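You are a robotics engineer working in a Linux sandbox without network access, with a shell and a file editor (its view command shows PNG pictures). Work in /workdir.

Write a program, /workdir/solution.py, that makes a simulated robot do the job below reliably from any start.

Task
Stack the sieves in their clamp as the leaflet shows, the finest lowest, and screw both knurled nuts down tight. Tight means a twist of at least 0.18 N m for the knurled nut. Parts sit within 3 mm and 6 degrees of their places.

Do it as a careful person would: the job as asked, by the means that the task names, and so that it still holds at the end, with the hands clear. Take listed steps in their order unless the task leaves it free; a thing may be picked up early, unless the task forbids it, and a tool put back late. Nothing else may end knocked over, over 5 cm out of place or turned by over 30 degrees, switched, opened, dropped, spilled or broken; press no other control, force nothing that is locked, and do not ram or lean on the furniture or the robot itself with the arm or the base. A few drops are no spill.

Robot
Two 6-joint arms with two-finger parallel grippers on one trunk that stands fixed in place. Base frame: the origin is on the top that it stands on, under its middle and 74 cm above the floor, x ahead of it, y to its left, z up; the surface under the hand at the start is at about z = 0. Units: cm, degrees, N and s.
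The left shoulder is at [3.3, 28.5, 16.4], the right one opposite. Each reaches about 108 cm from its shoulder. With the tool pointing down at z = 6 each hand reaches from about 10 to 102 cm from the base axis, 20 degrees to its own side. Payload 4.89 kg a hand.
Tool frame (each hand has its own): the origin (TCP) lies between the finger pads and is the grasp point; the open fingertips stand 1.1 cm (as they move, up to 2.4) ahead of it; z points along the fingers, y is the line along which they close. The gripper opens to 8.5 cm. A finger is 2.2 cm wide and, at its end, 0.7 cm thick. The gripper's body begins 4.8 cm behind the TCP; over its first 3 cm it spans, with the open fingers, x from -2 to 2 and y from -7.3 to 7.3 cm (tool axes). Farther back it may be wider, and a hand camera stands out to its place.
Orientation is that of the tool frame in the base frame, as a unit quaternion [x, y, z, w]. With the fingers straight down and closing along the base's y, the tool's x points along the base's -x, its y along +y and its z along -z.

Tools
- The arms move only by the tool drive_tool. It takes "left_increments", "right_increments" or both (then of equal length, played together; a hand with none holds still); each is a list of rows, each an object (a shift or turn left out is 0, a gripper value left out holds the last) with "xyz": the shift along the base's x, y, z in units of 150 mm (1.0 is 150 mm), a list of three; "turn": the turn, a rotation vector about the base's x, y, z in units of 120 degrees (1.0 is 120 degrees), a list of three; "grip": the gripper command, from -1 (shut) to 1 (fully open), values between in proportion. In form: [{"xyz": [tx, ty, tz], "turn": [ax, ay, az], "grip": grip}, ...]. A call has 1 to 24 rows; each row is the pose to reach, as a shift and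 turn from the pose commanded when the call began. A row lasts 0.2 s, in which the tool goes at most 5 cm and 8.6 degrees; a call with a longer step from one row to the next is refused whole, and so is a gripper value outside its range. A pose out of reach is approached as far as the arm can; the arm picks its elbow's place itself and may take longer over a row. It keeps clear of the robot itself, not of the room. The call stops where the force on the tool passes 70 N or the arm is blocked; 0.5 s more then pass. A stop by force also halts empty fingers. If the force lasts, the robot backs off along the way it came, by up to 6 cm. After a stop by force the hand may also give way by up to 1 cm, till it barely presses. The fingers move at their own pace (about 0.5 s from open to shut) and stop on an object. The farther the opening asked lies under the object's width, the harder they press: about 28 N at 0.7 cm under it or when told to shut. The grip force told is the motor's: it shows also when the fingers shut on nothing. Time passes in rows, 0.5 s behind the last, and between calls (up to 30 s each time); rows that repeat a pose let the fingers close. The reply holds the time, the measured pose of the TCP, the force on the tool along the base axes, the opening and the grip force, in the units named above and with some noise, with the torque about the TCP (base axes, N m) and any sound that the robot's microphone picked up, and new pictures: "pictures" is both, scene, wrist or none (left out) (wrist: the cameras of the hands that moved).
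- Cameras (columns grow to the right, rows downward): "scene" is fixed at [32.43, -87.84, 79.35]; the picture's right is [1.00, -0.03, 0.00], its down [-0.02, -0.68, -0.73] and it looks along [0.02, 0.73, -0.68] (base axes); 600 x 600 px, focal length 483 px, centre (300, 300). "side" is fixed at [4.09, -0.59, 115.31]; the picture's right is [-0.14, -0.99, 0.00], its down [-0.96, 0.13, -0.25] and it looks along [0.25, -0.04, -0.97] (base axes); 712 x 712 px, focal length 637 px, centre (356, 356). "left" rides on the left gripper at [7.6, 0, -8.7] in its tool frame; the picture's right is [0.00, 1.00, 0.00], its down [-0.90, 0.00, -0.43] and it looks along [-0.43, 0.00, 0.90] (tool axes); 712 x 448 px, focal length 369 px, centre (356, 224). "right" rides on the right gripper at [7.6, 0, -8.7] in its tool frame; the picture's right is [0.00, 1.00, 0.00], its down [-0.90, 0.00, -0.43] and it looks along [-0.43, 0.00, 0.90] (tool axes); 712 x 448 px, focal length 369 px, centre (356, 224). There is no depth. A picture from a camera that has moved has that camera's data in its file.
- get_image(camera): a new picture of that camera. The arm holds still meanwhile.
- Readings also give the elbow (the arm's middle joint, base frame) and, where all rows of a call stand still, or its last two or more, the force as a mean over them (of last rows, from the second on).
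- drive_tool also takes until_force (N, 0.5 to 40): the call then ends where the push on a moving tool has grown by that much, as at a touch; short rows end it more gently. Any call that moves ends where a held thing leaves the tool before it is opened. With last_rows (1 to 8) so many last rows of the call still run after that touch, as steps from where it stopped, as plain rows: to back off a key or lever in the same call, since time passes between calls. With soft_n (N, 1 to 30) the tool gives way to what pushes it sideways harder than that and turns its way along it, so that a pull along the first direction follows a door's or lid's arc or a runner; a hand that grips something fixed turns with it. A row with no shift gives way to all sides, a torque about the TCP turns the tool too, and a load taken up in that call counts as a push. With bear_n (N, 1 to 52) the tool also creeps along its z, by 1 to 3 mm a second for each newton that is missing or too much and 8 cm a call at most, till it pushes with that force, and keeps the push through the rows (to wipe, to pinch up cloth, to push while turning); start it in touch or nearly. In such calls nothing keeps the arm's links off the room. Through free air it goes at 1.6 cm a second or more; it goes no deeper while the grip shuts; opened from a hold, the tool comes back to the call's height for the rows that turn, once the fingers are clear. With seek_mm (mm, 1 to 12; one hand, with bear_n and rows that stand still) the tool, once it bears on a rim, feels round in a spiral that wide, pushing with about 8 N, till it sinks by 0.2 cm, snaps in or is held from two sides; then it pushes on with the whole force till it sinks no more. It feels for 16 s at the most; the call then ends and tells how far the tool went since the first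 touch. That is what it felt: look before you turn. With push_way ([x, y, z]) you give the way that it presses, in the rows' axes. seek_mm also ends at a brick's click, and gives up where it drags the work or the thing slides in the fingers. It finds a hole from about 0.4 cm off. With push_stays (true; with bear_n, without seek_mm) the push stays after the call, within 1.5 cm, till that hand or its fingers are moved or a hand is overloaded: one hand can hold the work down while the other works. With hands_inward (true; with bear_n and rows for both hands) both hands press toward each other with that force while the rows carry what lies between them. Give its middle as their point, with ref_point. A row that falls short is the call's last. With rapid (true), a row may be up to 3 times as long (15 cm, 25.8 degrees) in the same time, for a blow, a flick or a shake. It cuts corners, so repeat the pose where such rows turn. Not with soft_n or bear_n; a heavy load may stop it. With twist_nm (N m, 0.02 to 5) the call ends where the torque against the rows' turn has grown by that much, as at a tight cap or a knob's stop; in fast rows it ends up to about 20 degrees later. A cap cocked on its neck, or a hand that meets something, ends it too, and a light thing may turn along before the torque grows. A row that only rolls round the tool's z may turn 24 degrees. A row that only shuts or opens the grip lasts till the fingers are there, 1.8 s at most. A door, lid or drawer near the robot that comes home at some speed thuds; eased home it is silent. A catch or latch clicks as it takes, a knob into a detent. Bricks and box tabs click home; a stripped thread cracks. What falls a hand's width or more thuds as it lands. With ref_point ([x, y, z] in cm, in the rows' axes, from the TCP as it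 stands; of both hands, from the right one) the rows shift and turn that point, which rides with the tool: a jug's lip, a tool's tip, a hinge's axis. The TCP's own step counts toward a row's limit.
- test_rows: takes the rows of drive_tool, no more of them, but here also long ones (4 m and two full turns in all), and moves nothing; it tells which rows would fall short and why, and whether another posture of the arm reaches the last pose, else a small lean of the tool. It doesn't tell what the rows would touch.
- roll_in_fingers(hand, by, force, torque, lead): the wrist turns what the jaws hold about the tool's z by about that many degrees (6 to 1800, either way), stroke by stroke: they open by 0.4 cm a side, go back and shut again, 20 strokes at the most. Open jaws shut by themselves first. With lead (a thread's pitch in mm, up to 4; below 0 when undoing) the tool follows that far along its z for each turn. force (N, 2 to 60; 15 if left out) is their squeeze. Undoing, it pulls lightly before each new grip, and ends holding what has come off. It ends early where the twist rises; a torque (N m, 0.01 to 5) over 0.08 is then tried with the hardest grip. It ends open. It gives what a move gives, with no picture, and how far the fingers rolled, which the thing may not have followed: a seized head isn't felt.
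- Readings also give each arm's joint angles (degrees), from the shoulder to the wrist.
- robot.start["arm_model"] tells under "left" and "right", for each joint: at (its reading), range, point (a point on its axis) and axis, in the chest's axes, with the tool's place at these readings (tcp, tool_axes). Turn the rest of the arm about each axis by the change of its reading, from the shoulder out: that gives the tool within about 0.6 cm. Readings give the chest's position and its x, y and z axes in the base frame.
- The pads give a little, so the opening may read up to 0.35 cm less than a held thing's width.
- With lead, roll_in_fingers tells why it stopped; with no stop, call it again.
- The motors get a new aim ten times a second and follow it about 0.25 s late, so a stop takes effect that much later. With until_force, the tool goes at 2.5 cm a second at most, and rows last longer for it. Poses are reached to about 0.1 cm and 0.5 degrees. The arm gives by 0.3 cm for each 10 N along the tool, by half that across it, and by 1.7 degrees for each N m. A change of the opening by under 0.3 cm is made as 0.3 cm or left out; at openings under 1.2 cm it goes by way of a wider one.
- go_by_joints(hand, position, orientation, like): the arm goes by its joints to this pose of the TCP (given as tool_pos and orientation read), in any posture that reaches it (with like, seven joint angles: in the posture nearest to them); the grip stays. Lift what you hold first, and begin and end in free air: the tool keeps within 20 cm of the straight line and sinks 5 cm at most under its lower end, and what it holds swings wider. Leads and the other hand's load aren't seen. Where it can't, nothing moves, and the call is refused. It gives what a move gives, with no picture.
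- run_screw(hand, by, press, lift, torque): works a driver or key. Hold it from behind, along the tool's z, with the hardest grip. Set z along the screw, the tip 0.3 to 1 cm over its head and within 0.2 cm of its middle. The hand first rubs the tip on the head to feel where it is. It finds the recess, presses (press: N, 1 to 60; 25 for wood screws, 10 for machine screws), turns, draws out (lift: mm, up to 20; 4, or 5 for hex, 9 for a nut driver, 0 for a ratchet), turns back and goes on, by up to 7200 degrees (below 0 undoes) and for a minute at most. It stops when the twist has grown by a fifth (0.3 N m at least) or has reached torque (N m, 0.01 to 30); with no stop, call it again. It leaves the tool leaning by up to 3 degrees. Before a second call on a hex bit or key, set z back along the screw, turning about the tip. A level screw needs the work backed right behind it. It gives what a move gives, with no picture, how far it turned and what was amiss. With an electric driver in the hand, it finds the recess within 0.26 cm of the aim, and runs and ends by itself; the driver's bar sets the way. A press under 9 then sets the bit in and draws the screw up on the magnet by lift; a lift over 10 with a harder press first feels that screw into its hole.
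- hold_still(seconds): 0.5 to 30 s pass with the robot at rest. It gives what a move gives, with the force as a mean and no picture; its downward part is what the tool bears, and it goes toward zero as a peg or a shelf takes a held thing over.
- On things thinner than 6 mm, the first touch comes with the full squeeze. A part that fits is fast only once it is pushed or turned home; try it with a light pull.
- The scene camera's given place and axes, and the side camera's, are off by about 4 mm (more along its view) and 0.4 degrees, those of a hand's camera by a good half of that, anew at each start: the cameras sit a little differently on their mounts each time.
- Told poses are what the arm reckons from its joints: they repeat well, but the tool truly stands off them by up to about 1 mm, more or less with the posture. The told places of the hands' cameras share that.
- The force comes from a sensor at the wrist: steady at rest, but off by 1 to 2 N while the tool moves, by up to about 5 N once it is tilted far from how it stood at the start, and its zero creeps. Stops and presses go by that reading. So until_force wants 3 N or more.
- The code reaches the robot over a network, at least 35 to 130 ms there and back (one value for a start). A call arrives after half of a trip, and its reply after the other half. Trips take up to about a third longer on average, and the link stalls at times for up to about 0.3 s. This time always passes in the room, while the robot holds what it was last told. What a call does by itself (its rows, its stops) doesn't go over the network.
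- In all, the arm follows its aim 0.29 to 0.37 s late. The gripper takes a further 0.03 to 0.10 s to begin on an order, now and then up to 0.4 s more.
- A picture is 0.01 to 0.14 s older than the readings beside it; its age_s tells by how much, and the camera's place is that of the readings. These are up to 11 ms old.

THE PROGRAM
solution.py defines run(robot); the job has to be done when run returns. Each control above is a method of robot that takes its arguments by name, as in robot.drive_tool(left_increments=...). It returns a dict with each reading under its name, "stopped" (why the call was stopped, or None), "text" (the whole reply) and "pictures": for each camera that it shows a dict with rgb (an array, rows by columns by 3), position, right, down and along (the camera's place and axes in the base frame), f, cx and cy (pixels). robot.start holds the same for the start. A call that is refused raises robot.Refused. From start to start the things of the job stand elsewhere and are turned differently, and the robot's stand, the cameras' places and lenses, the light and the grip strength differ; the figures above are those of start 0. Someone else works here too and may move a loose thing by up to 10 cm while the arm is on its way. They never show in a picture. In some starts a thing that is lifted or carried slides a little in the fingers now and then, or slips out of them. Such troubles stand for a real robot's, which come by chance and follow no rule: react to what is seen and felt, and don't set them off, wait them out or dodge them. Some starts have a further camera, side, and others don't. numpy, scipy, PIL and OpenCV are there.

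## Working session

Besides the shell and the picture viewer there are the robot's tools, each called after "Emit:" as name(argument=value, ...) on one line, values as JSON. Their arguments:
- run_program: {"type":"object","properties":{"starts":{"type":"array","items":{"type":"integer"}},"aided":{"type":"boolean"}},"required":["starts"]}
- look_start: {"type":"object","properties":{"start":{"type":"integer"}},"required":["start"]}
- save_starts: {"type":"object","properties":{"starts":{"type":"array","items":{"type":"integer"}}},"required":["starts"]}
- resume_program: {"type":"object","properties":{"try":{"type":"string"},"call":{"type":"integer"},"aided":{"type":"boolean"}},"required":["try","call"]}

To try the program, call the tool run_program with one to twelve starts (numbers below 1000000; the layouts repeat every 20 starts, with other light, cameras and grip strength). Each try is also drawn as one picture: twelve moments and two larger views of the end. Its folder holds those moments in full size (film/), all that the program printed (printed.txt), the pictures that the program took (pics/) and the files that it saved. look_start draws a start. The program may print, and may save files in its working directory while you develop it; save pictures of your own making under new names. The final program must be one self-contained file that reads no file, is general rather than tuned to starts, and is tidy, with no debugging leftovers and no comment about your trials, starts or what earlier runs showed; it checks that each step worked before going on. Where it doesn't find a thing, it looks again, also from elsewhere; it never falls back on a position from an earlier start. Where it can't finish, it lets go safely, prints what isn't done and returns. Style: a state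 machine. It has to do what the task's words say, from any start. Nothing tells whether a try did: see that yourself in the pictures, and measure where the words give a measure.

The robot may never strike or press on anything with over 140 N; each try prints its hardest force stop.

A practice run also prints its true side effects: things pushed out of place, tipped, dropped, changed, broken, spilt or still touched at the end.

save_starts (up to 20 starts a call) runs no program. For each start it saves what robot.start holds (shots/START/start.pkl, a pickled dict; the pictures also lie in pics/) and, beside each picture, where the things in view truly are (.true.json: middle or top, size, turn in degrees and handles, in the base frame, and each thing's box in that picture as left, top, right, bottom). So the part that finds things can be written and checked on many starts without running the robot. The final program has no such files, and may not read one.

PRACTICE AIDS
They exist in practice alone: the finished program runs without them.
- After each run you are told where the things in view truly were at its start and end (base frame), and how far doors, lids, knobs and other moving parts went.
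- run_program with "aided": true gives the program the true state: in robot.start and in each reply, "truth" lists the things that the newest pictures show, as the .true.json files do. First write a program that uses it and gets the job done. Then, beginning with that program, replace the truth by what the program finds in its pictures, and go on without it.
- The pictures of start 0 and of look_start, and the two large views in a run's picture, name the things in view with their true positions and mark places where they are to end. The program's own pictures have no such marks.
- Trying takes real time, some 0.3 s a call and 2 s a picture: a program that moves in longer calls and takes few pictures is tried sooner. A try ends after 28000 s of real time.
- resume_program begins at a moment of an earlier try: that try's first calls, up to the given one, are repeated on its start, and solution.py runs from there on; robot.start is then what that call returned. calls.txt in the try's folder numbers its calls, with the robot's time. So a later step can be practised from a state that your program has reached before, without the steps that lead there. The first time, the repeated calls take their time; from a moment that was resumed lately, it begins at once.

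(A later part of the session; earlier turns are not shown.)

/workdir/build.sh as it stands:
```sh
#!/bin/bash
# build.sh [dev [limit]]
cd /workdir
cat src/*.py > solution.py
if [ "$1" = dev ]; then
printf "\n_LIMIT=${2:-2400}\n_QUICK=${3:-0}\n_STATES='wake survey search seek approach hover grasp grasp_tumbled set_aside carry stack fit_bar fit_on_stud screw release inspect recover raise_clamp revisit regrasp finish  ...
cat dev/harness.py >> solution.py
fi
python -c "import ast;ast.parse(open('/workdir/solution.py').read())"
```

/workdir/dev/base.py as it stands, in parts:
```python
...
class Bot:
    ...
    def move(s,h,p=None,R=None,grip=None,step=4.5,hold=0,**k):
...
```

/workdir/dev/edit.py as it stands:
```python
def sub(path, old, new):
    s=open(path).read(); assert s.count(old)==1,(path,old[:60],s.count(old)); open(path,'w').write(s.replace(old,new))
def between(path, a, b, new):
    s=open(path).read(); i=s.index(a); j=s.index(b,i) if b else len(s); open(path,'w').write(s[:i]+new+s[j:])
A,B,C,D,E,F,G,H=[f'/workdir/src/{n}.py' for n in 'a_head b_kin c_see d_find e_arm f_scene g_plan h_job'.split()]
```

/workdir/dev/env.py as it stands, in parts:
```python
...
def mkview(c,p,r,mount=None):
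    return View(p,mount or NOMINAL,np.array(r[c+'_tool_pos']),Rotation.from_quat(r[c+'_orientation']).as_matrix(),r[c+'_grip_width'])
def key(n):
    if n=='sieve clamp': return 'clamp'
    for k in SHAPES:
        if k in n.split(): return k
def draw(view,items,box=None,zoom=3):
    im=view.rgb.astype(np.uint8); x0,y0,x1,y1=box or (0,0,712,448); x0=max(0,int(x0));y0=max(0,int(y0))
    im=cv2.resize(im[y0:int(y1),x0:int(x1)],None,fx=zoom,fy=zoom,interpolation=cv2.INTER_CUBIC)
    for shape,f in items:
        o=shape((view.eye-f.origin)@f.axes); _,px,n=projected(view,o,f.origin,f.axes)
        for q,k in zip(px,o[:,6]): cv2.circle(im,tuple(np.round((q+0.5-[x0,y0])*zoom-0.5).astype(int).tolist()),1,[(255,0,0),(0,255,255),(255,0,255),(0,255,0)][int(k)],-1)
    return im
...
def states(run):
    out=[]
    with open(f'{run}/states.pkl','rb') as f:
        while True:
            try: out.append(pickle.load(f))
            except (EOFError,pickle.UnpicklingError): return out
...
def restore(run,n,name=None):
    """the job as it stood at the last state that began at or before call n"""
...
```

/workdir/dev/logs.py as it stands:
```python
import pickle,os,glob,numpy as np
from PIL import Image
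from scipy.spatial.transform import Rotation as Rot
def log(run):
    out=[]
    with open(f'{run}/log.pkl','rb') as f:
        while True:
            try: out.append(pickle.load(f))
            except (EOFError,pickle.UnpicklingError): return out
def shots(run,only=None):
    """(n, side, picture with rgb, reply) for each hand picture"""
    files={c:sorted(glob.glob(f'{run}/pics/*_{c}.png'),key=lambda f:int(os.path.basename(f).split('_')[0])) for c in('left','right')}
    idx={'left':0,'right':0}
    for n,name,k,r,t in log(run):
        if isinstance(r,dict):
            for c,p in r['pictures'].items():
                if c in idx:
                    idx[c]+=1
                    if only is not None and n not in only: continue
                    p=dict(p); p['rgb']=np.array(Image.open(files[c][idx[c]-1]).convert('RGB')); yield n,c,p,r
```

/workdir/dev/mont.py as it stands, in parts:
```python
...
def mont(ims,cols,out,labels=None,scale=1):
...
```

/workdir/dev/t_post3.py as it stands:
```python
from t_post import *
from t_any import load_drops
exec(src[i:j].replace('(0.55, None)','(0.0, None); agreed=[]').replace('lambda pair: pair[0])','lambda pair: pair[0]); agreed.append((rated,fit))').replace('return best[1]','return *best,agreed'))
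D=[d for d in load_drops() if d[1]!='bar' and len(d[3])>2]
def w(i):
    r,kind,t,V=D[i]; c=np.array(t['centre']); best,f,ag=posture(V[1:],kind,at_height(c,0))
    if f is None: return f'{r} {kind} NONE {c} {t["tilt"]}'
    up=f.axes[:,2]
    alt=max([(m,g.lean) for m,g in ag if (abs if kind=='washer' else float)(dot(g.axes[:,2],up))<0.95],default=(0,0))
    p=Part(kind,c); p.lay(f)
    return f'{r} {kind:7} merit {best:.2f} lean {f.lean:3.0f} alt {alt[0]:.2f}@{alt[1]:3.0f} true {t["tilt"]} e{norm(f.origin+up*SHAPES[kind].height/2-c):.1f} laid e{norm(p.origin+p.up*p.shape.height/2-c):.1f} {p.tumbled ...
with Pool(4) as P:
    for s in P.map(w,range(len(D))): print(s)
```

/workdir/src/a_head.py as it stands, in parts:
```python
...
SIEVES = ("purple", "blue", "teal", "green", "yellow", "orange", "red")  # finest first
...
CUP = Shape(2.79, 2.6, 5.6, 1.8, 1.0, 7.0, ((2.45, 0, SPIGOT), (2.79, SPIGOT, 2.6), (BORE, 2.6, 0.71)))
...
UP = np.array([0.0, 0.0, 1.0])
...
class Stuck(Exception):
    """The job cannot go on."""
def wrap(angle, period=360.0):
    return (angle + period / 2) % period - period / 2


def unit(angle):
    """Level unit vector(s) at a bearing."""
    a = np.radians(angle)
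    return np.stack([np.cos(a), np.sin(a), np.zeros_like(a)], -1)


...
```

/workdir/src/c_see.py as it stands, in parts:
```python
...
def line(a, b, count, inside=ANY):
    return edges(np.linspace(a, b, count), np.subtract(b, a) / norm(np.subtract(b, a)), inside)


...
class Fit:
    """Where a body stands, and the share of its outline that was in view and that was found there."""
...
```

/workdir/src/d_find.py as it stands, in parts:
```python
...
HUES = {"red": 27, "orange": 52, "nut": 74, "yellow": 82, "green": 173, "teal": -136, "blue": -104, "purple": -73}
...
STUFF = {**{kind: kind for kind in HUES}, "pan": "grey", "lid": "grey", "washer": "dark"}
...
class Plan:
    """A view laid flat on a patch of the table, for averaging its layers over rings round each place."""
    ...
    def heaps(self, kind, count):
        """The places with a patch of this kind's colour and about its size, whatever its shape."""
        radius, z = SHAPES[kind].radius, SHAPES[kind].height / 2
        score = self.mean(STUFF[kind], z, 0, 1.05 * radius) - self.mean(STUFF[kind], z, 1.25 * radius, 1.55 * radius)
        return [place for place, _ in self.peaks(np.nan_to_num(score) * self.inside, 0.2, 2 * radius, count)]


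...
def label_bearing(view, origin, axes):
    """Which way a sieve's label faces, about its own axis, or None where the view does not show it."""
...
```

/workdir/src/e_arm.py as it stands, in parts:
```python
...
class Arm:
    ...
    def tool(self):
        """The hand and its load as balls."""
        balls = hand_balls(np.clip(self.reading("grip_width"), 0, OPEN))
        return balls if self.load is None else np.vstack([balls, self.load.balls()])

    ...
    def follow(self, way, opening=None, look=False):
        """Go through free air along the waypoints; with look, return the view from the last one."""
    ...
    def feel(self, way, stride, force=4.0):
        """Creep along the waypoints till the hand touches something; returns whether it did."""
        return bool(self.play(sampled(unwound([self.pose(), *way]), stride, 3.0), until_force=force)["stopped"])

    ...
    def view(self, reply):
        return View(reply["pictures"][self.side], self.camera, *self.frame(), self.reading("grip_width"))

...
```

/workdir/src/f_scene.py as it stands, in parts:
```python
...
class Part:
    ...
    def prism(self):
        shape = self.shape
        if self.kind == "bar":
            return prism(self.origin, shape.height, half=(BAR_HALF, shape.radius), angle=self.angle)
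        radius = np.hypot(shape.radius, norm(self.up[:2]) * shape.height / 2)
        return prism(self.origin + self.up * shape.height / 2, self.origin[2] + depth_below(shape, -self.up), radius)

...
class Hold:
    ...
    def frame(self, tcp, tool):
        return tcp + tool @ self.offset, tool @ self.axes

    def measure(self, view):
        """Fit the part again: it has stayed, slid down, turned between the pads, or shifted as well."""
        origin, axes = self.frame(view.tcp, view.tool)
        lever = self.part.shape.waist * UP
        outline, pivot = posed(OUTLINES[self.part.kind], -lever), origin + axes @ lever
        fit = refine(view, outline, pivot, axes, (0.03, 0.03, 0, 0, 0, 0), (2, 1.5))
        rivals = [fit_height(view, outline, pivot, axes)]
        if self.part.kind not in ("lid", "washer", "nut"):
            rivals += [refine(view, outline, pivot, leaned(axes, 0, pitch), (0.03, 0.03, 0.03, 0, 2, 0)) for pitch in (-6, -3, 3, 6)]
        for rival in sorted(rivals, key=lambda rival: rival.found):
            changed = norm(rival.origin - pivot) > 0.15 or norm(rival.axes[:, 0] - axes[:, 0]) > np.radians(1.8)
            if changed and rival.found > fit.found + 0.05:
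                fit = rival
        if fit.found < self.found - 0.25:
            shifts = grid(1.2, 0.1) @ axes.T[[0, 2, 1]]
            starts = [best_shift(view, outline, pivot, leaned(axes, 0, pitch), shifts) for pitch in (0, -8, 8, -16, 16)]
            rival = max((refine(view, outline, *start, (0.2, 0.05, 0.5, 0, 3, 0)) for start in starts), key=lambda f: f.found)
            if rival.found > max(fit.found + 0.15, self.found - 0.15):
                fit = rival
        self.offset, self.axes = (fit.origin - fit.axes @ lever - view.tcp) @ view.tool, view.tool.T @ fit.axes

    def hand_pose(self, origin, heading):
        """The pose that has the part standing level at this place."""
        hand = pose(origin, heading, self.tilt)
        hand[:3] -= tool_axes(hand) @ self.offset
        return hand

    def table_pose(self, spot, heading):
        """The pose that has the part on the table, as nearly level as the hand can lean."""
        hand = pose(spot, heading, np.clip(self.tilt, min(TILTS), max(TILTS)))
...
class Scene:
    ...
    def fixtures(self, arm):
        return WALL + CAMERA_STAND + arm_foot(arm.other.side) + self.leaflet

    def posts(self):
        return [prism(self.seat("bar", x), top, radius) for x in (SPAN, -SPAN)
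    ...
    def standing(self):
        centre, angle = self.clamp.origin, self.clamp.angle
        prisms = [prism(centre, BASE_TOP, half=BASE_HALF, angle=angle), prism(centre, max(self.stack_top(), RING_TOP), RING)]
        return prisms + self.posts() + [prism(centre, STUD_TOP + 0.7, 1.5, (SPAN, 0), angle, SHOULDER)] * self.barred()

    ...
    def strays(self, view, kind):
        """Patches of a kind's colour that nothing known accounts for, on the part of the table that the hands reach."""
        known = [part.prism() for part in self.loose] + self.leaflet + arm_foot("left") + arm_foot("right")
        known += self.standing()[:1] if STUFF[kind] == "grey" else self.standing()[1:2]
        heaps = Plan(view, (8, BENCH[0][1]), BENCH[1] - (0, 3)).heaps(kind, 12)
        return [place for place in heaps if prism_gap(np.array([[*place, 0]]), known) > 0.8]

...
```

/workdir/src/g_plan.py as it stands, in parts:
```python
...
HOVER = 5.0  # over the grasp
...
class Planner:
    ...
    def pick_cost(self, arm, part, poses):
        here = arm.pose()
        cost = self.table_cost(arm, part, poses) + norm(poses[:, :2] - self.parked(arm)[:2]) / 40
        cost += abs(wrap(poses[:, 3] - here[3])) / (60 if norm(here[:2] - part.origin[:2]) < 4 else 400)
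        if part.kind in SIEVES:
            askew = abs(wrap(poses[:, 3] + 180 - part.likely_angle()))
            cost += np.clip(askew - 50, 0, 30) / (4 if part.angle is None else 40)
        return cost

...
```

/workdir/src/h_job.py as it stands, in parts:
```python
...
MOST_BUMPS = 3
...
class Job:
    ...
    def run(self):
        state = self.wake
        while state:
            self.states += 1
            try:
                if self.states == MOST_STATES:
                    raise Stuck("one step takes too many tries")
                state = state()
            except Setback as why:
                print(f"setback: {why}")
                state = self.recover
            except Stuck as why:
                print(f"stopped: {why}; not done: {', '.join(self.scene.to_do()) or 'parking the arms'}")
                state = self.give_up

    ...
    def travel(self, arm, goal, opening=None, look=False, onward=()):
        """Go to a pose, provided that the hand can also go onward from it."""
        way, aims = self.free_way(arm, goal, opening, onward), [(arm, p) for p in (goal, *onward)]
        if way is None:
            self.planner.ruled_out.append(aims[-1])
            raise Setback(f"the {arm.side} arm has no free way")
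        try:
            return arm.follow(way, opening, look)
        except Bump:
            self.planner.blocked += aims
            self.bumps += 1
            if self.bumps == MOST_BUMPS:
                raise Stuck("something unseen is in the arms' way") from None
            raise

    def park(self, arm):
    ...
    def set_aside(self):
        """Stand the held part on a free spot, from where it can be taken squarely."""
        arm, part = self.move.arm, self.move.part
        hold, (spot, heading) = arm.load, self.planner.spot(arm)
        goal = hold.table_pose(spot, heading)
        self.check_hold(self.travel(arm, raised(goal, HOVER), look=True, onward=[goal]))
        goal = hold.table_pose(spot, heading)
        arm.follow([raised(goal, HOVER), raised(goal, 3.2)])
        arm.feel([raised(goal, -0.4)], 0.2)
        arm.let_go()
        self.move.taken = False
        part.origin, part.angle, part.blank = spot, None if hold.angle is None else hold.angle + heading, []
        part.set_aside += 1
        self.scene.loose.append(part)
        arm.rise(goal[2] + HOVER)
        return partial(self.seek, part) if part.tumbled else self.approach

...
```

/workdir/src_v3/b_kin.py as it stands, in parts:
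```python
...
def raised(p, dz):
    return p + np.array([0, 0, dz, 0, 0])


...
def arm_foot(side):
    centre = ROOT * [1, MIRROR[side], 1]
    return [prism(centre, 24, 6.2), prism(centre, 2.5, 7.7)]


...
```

```bash
cd /workdir/dev; cat > t_x.py <<'EOF'
from env import *
run='../runs/025_start9'
job=restore(run,189,'seek'); sc=job.scene
print([(p.kind,p.origin[:2].round(1)) for p in sc.loose])
ims=[]
for n,c,p,r in list(shots(run,range(190,196)))[:2]:
    v=mkview(c,p,r,job.arms[c].camera); print(n,[(t['centre'],t['tilt']) for t in r['truth'] if key(t['name'])=='nut'])
    P=Plan(v,(8,-72),(59,57)); print(P.heaps('nut',12))
    ims.append(v.rgb.astype(np.uint8))
mont(ims,2,'/workdir/pics/m.png',['a','b'])
EOF
python t_x.py
```

```text
[('washer', array([ 25.5, -25.8])), ('yellow', array([ 12.7, -17.8])), ('orange', array([22.9, 17.1])), ('red', array([ 18.1, -29.8])), ('green', array([11. ,  6.7])), ('lid', array([13.9, 18.8])), ('blue', array([30.2, 27.6])), ('teal', array([ 35.1, -42. ])), ('bar', array([44.2, 14.3])), ('pan', array([35.9, 19.9])), ('washer', array([ 42.4, -21.6])), ('purple', array([ 36.8, -31.3])), ('nut', array([37.9, 27.9]))]
191 [([37.9, 27.9, 0.8], 0), ([42.9, -20.7, 0.8], 0)]
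[array([ 43.2, -20.8,   0. ]), array([38. , 27.2,  0. ]), array([  9.2, -18. ,   0. ]), array([ 14.6, -18. ,   0. ]), array([ 11.2, -20. ,   0. ]), array([ 11. , -15.8,   0. ])]
193 [([37.9, 27.9, 0.8], 0), ([42.9, -20.7, 0.8], 0)]
[array([ 43.2, -20.8,   0. ]), array([38. , 27.8,  0. ]), array([ 10., -18.,   0.]), array([ 15. , -17.2,   0. ])]
```

View /workdir/pics/m.png

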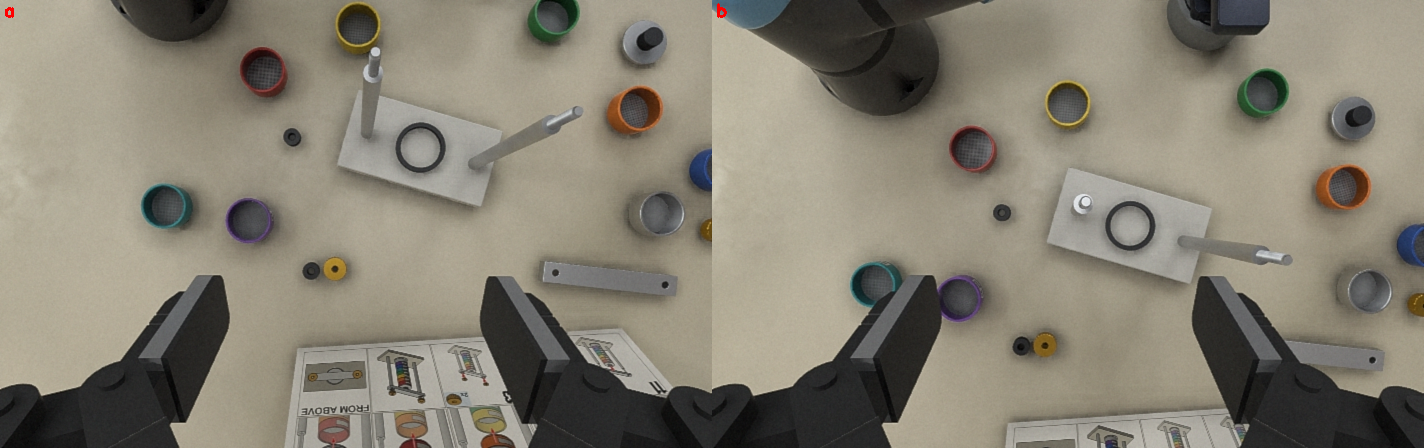

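```bash
cd /workdir/dev; python - <<'EOF'
exec(open('edit.py').read())
sub(D,"(0.55, None)","(0.44, None)")
sub(F,"known = [part.prism() for part in self.loose] + self.leaflet","known = [part.prism() for part in self.loose if part.kind == kind or kind not in HUES] + self.leaflet")
sub(F,''' + self.leaflet + arm_foot("left") + arm_foot("right")
        known += self.standing()[:1] if STUFF[kind] == "grey" else self.standing()[1:2]
''',''' + self.leaflet
        known += arm_foot("left") + arm_foot("right") + (self.standing()[:1] if STUFF[kind] == "grey" else self.standing()[1:2])
''')
sub(H,'''        arm.follow([raised(goal, HOVER), raised(goal, 3.2)])
        arm.feel([raised(goal, -0.4)], 0.2)
''','''        arm.feel([raised(goal, HOVER), raised(goal, -0.4)], 0.22)
''')
sub(H,"return partial(self.seek, part) if part.tumbled else self.approach","return partial(self.seek, part) if part.tumbled or part.set_aside > 1 else self.approach")
sub(H,'''            self.planner.blocked += aims
            self.bumps += 1
            if self.bumps == MOST_BUMPS:
                raise Stuck("something unseen is in the arms' way") from None
            raise
''','''            self.planner.blocked += aims
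            raise
''')
sub(H,'''                    raise Stuck("one step takes too many tries")
''','''                    raise Stuck("one step takes too many tries")
                if self.bumps == MOST_BUMPS:
                    self.bumps = 0
                    raise Stuck("something unseen is in the arms' way")
''')
sub(H,'''                print(f"setback: {why}")
''','''                print(f"setback: {why}")
                self.bumps += isinstance(why, Bump)
''')
for f in ('t_post.py','t_post3.py'):
    s=open(f).read().replace('(0.55, None)','(0.44, None)'); open(f,'w').write(s)
EOF
sed -n 15,45p ../src/h_job.py; cut -c1-170 ../runs/025_start6/trace.txt | sed -n '/DROP nut/,/STORY/p';  cut -c1-170 ../runs/025_start8/trace.txt | sed -n '/DROP blue/,/STORY/p'
```

```text
        self.arms = {side: Arm(self.link, side) for side in MIRROR}
        self.arms["left"].other, self.arms["right"].other = self.arms["right"], self.arms["left"]
        self.scene = Scene()
        self.planner = Planner(self.scene)
        self.move = None
        self.states = self.surveys = self.bumps = 0

    def run(self):
        state = self.wake
        while state:
            self.states += 1
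            try:
                if self.states == MOST_STATES:
                    raise Stuck("one step takes too many tries")
                if self.bumps == MOST_BUMPS:
                    self.bumps = 0
                    raise Stuck("something unseen is in the arms' way")
                state = state()
            except Setback as why:
                print(f"setback: {why}")
                self.bumps += isinstance(why, Bump)
                state = self.recover
            except Stuck as why:
                print(f"stopped: {why}; not done: {', '.join(self.scene.to_do()) or 'parking the arms'}")
                state = self.give_up

    # moving about

    def free_way(self, arm, goal, opening=None, onward=()):
        way = arm.route(goal, self.scene.for_travel(arm), arm.tool() if opening is None else hand_balls(opening))
        return way if way and arm.reaches([*way, *onward], opening) else None
[178 304s] DROP nut toss
[178 304s] SEEK pan 
[180 308s]    strays [array([ 53.4, -23.2]), array([ 38.6, -20.8]), array([  9.6, -10.2])]
[186 313s]    lay nut [ 53.37 -23.27   1.48] a180.0 lean177.9 v1.00 f0.81 -> [ 53.39 -23.25   1.6 ] up [-0. -0. -1.] tumbled True
[186 313s] APPROACH pan 
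[186 313s] HOVER pan 
[188 319s] GRASP_TUMBLED pan right pick [ 52.98 -24.36   2.75  70.    45.  ] place None None part [ 53.39 -23.25   1.6 ] None
[191 326s] SET_ASIDE pan 
[197 338s] SEEK pan 
[199 341s]    strays [array([ 37.8, -20.4]), array([  9.6, -10. ]), array([ 41.2, -22.8])]
[205 348s]    lay nut [ 37.77 -20.5    1.59] a180.0 lean178.3 v1.00 f0.90 -> [ 37.79 -20.5    1.6 ] up [-0. -0. -1.] tumbled True
[205 348s] APPROACH pan 
[205 348s] HOVER pan 
[209 359s] GRASP_TUMBLED pan left pick [ 37.79 -19.32   2.75 270.    45.  ] place None None part [ 37.79 -20.5    1.6 ] None
[212 365s] SET_ASIDE pan 
[218 378s] SEEK pan 
[222 385s]    strays [array([ 42., -10.]), array([  9.8, -10.2]), array([ 41.2, -22.8])]
[228 391s]    lay nut [ 42.   -10.06  -0.16] a-59.5 lean3.6 v1.00 f0.91 -> [ 42.02 -10.02   0.  ] up [0. 0. 1.] tumbled False
[228 391s] STORY nut toss ['180/180 e0.1', '180/180 e0.0', '0/0 e0.0', 'ok']
[147 254s] DROP blue side
[147 254s] SEEK pan 
[149 258s]    strays [array([37. , 15.4])]
[155 264s]    lay blue [35.84 14.26  2.74] a65.6 lean83.8 v1.00 f0.43 -> [35.84 14.26  2.7 ] up [0.53 0.84 0.11] tumbled True
[155 264s] APPROACH pan 
[155 264s] HOVER pan 
[159 275s] GRASP_TUMBLED pan right pick [ 37.27  16.54   3.81  57.83 -45.  ] place None None part [35.84 14.26  2.7 ] None
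[162 281s] SET_ASIDE pan 
[168 294s] SEEK pan 
[170 298s]    strays [array([ 44.2, -22. ])]
[176 304s]    lay blue [ 44.12 -21.83   2.44] a180.0 lean178.6 v1.00 f0.65 -> [ 44.13 -21.8    2.6 ] up [-0. -0. -1.] tumbled True
[176 304s] APPROACH pan 
[176 304s] HOVER pan 
[180 317s] GRASP_TUMBLED pan left pick [ 43.97 -20.9    2.48 280.    45.  ] place None None part [ 44.13 -21.8    2.6 ] None
[183 323s] SET_ASIDE pan 
[190 339s] SEEK pan 
[194 346s]    strays [array([47.8, -6.2])]
[200 353s]    lay blue [47.42 -6.53 -0.06] a-0.0 lean0.3 v1.00 f0.79 -> [47.42 -6.53  0.  ] up [0. 0. 1.] tumbled False
[200 353s] STORY blue side ['84/90 e0.3', '180/?', '0/0 e0.1', 'ok']
```

```bash
cd /workdir/dev; cat > t_lab2.py <<'EOF'
from env import *
from multiprocessing import Pool
def work(run):
    out=[]; S=states(run)
    for s,s1 in zip(S,S[1:]):
        if s[1]!='carry' or s[3]['part']['kind'] not in SIEVES: continue
        job=restore(run,s[0],'carry'); hold=job.move.arm.load
        sh=list(shots(run,range(s[0]+1,s1[0]+1)))
        if not sh: continue
        n,c,p,r=sh[0]; v=mkview(c,p,r,job.arms[c].camera); hold.measure(v)
        lab=label_bearing(v,*hold.frame(v.tcp,v.tool))
        out.append('%s%s:%s'%(hold.part.kind[0],'?' if hold.angle is None else '%d'%(hold.angle%360),'-' if lab is None else '%+.0f'%wrap(lab-(hold.angle or 0))))
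    return run[-8:]+' '+' '.join(out)
with Pool(4) as P:
    for s in P.map(work,sorted(glob.glob('../runs/023_*')+glob.glob('../runs/019_*'))): print(s)
EOF
OMP_NUM_THREADS=1 python t_lab2.py
```

```text
start100 p145:+0 b220:+0 t224:+1 g215:+0 y131:+0 o215:+0 r149:+0
start101 p135:+1 b215:+0 t141:+0 g130:+0 y145:+0 o215:+0 r150:+0
start102 p135:+0 b215:+0 t145:+0 g215:+0 y130:+0 o215:+0 r210:+0
start103 p140:+0 b215:+0 t146:+0 g215:+0 y145:+1 o215:+0 r150:+0
start104 p135:+0 b145:+0 t145:+0 g230:-1 y145:+0 o215:+0 r140:+0
start105 p145:+0 b215:+0 t145:+0 g145:+0 y145:+0 o230:+0 r130:-5
start108 p136:+0 b135:+1 t145:+0 g215:+0 y130:+0 o225:-1 r210:+0
start109 p141:+0 b215:+0 t145:+0 g145:+0 y136:+0 o215:+0 r130:+0
start111 p136:+0 b146:+0 t145:+0 g215:+0 y145:+0 o215:+0 r150:+0
start113 p135:+0 b145:+0 t225:+0 g215:+0 y230:+0 o215:+0 r150:+0
start115 p135:+0 b145:+0 t215:-1 g230:+0 y145:+0 o220:+0 r210:+0
start117 p145:+0 b215:+0 t146:-1 g215:+0 y145:+0 o215:+0 r149:+0
start120 p145:+1 b219:+0 t224:+0 g215:+0 y130:+1 o215:+0 r150:+0
start122 p135:+0 b215:+0 t145:+0 g215:+0 y141:+0 o215:+0 r210:+0
start126 p135:+0 b215:+0 t214:+0 g215:+0 y145:+0 o140:+0 r130:-1
start127 p145:+1 b225:+0 t220:-1 g215:+0 y146:+0 o215:+0 r230:+4
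start128 p136:+0 b135:+1 t215:+0 g215:+0 y130:+1 o225:+0 r210:+0
start130 p215:+0 b135:+0 t220:+0 g230:+0 y215:+0 o145:+0 r215:+0
start132 p135:+0 b145:+0 t215:+0 g219:+0 y146:+0 o215:+0 r149:-2
start134 p135:+0 b215:+0 t215:+0 g220:+0 y145:+1 o230:+0 r225:+0
start135 p135:+0 b145:+0 t145:+1 g230:+0 y145:+0 o215:+0 r150:+0
start136 p135:+4 b220:+0 t215:-1 g215:+0 y225:+0 o230:+0 r215:+0
start154 p135:+0 b215:+0 t220:+0 g225:+0 y145:+0 o240:+0 r230:+0
start174 p135:+0 b215:+0 t220:+0 g220:+0 y145:+0 o230:+0 r225:+0
```

```bash
cd /workdir/dev; ls ../runs/019_start105 | head -20; cat > t_lab3.py <<'EOF'
from env import *
ims=[];lab=[]
for run,kind in (('../runs/019_start105','red'),('../runs/023_start127','red'),('../runs/023_start136','purple')):
    S=states(run)
    for i,s in enumerate(S):
        if s[1]!='carry' or s[3]['part']['kind']!=kind: continue
        job=restore(run,s[0],'carry'); hold=job.move.arm.load
        for n,c,p,r in list(shots(run,range(S[i-1][0]+1,s[0]+1)))[-1:]+list(shots(run,range(s[0]+1,S[i+2][0]+1)))[:3]:
            v=mkview(c,p,r,job.arms[c].camera); o,ax=hold.frame(v.tcp,v.tool); l=label_bearing(v,o,ax)
            def ol(eye): return np.vstack([line(CUP.radius*unit(a)+1.15*UP,CUP.radius*unit(a)+2*UP,5) for a in (l-28.,l+28.)])
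            ims.append(draw(v,[(ol,Fit(o,ax))] if l is not None else [],(200,100,512,400),1.2)); lab.append(f'{run[-3:]} {n} {l}')
mont(ims,4,'/workdir/pics/m.png',lab)
EOF
python t_lab3.py
```

```text
calls.txt
film
film.png
log.pkl
pics
printed.txt
solution.py
states.pkl
trace.txt
```

View /workdir/pics/m.png

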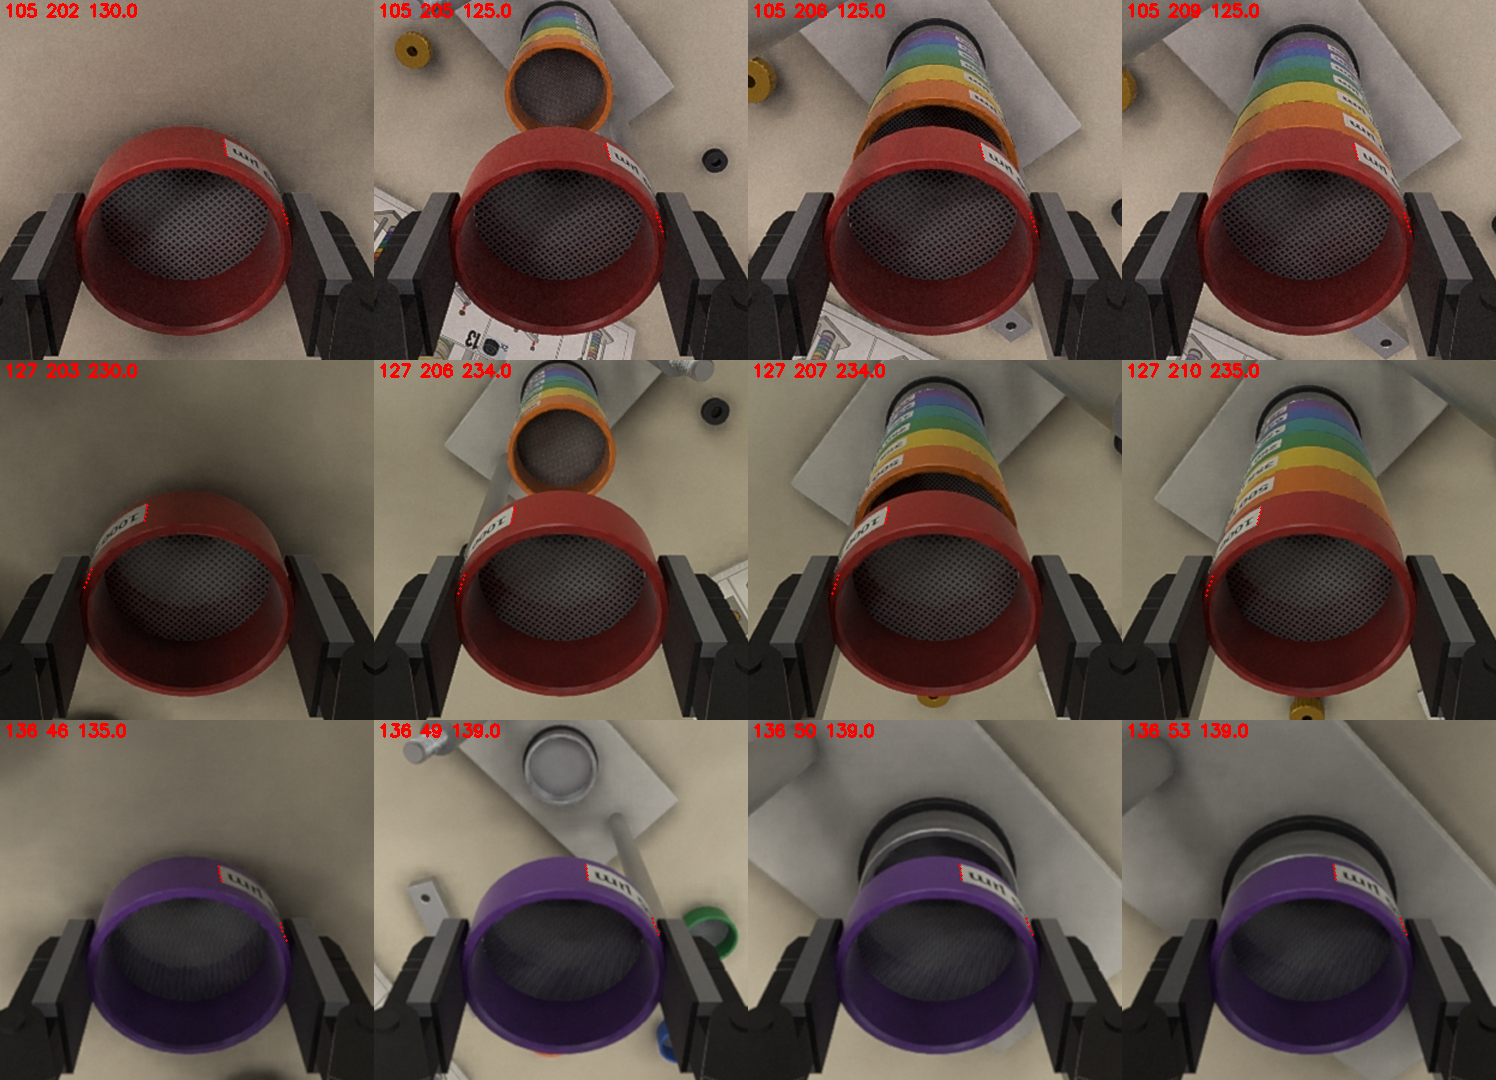

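```bash
cd /workdir/dev; python - <<'EOF'
exec(open('edit.py').read())
sub(F,'''view.tool.T @ fit.axes

    def hand_pose''','''view.tool.T @ fit.axes
        self.read_label(view, 20)

    def read_label(self, view, doubt):
        """Correct a sieve's angle, by so many degrees at the most."""
        label = label_bearing(view, *self.frame(view.tcp, view.tool)) if self.part.kind in SIEVES else None
        if label is not None and (self.angle is None or abs(wrap(label - self.angle)) <= doubt):
            self.angle = label

    def hand_pose''')
sub(H,'''        if part.kind in SIEVES:
            label = label_bearing(view, fit.origin, fit.axes)
            hold.angle = hold.angle if label is None else label
''','''        hold.read_label(view, 180)
''')
EOF
cd ..; ./build.sh; python dev/names.py; ./build.sh dev 3300 0
```

```text
undefined {}
unused []
attrs ['Refused', 'T', 'all', 'append', 'argmax', 'argmin', 'as_matrix', 'as_rotvec', 'astype', 'clear', 'copy', 'count', 'fromkeys', 'get', 'join', 'max', 'min', 'pop', 'reduce', 'remove', 'reshape', 'solve', 'start', 'sum', 'tolist', 'values']
longest line 144 lines 2043
```

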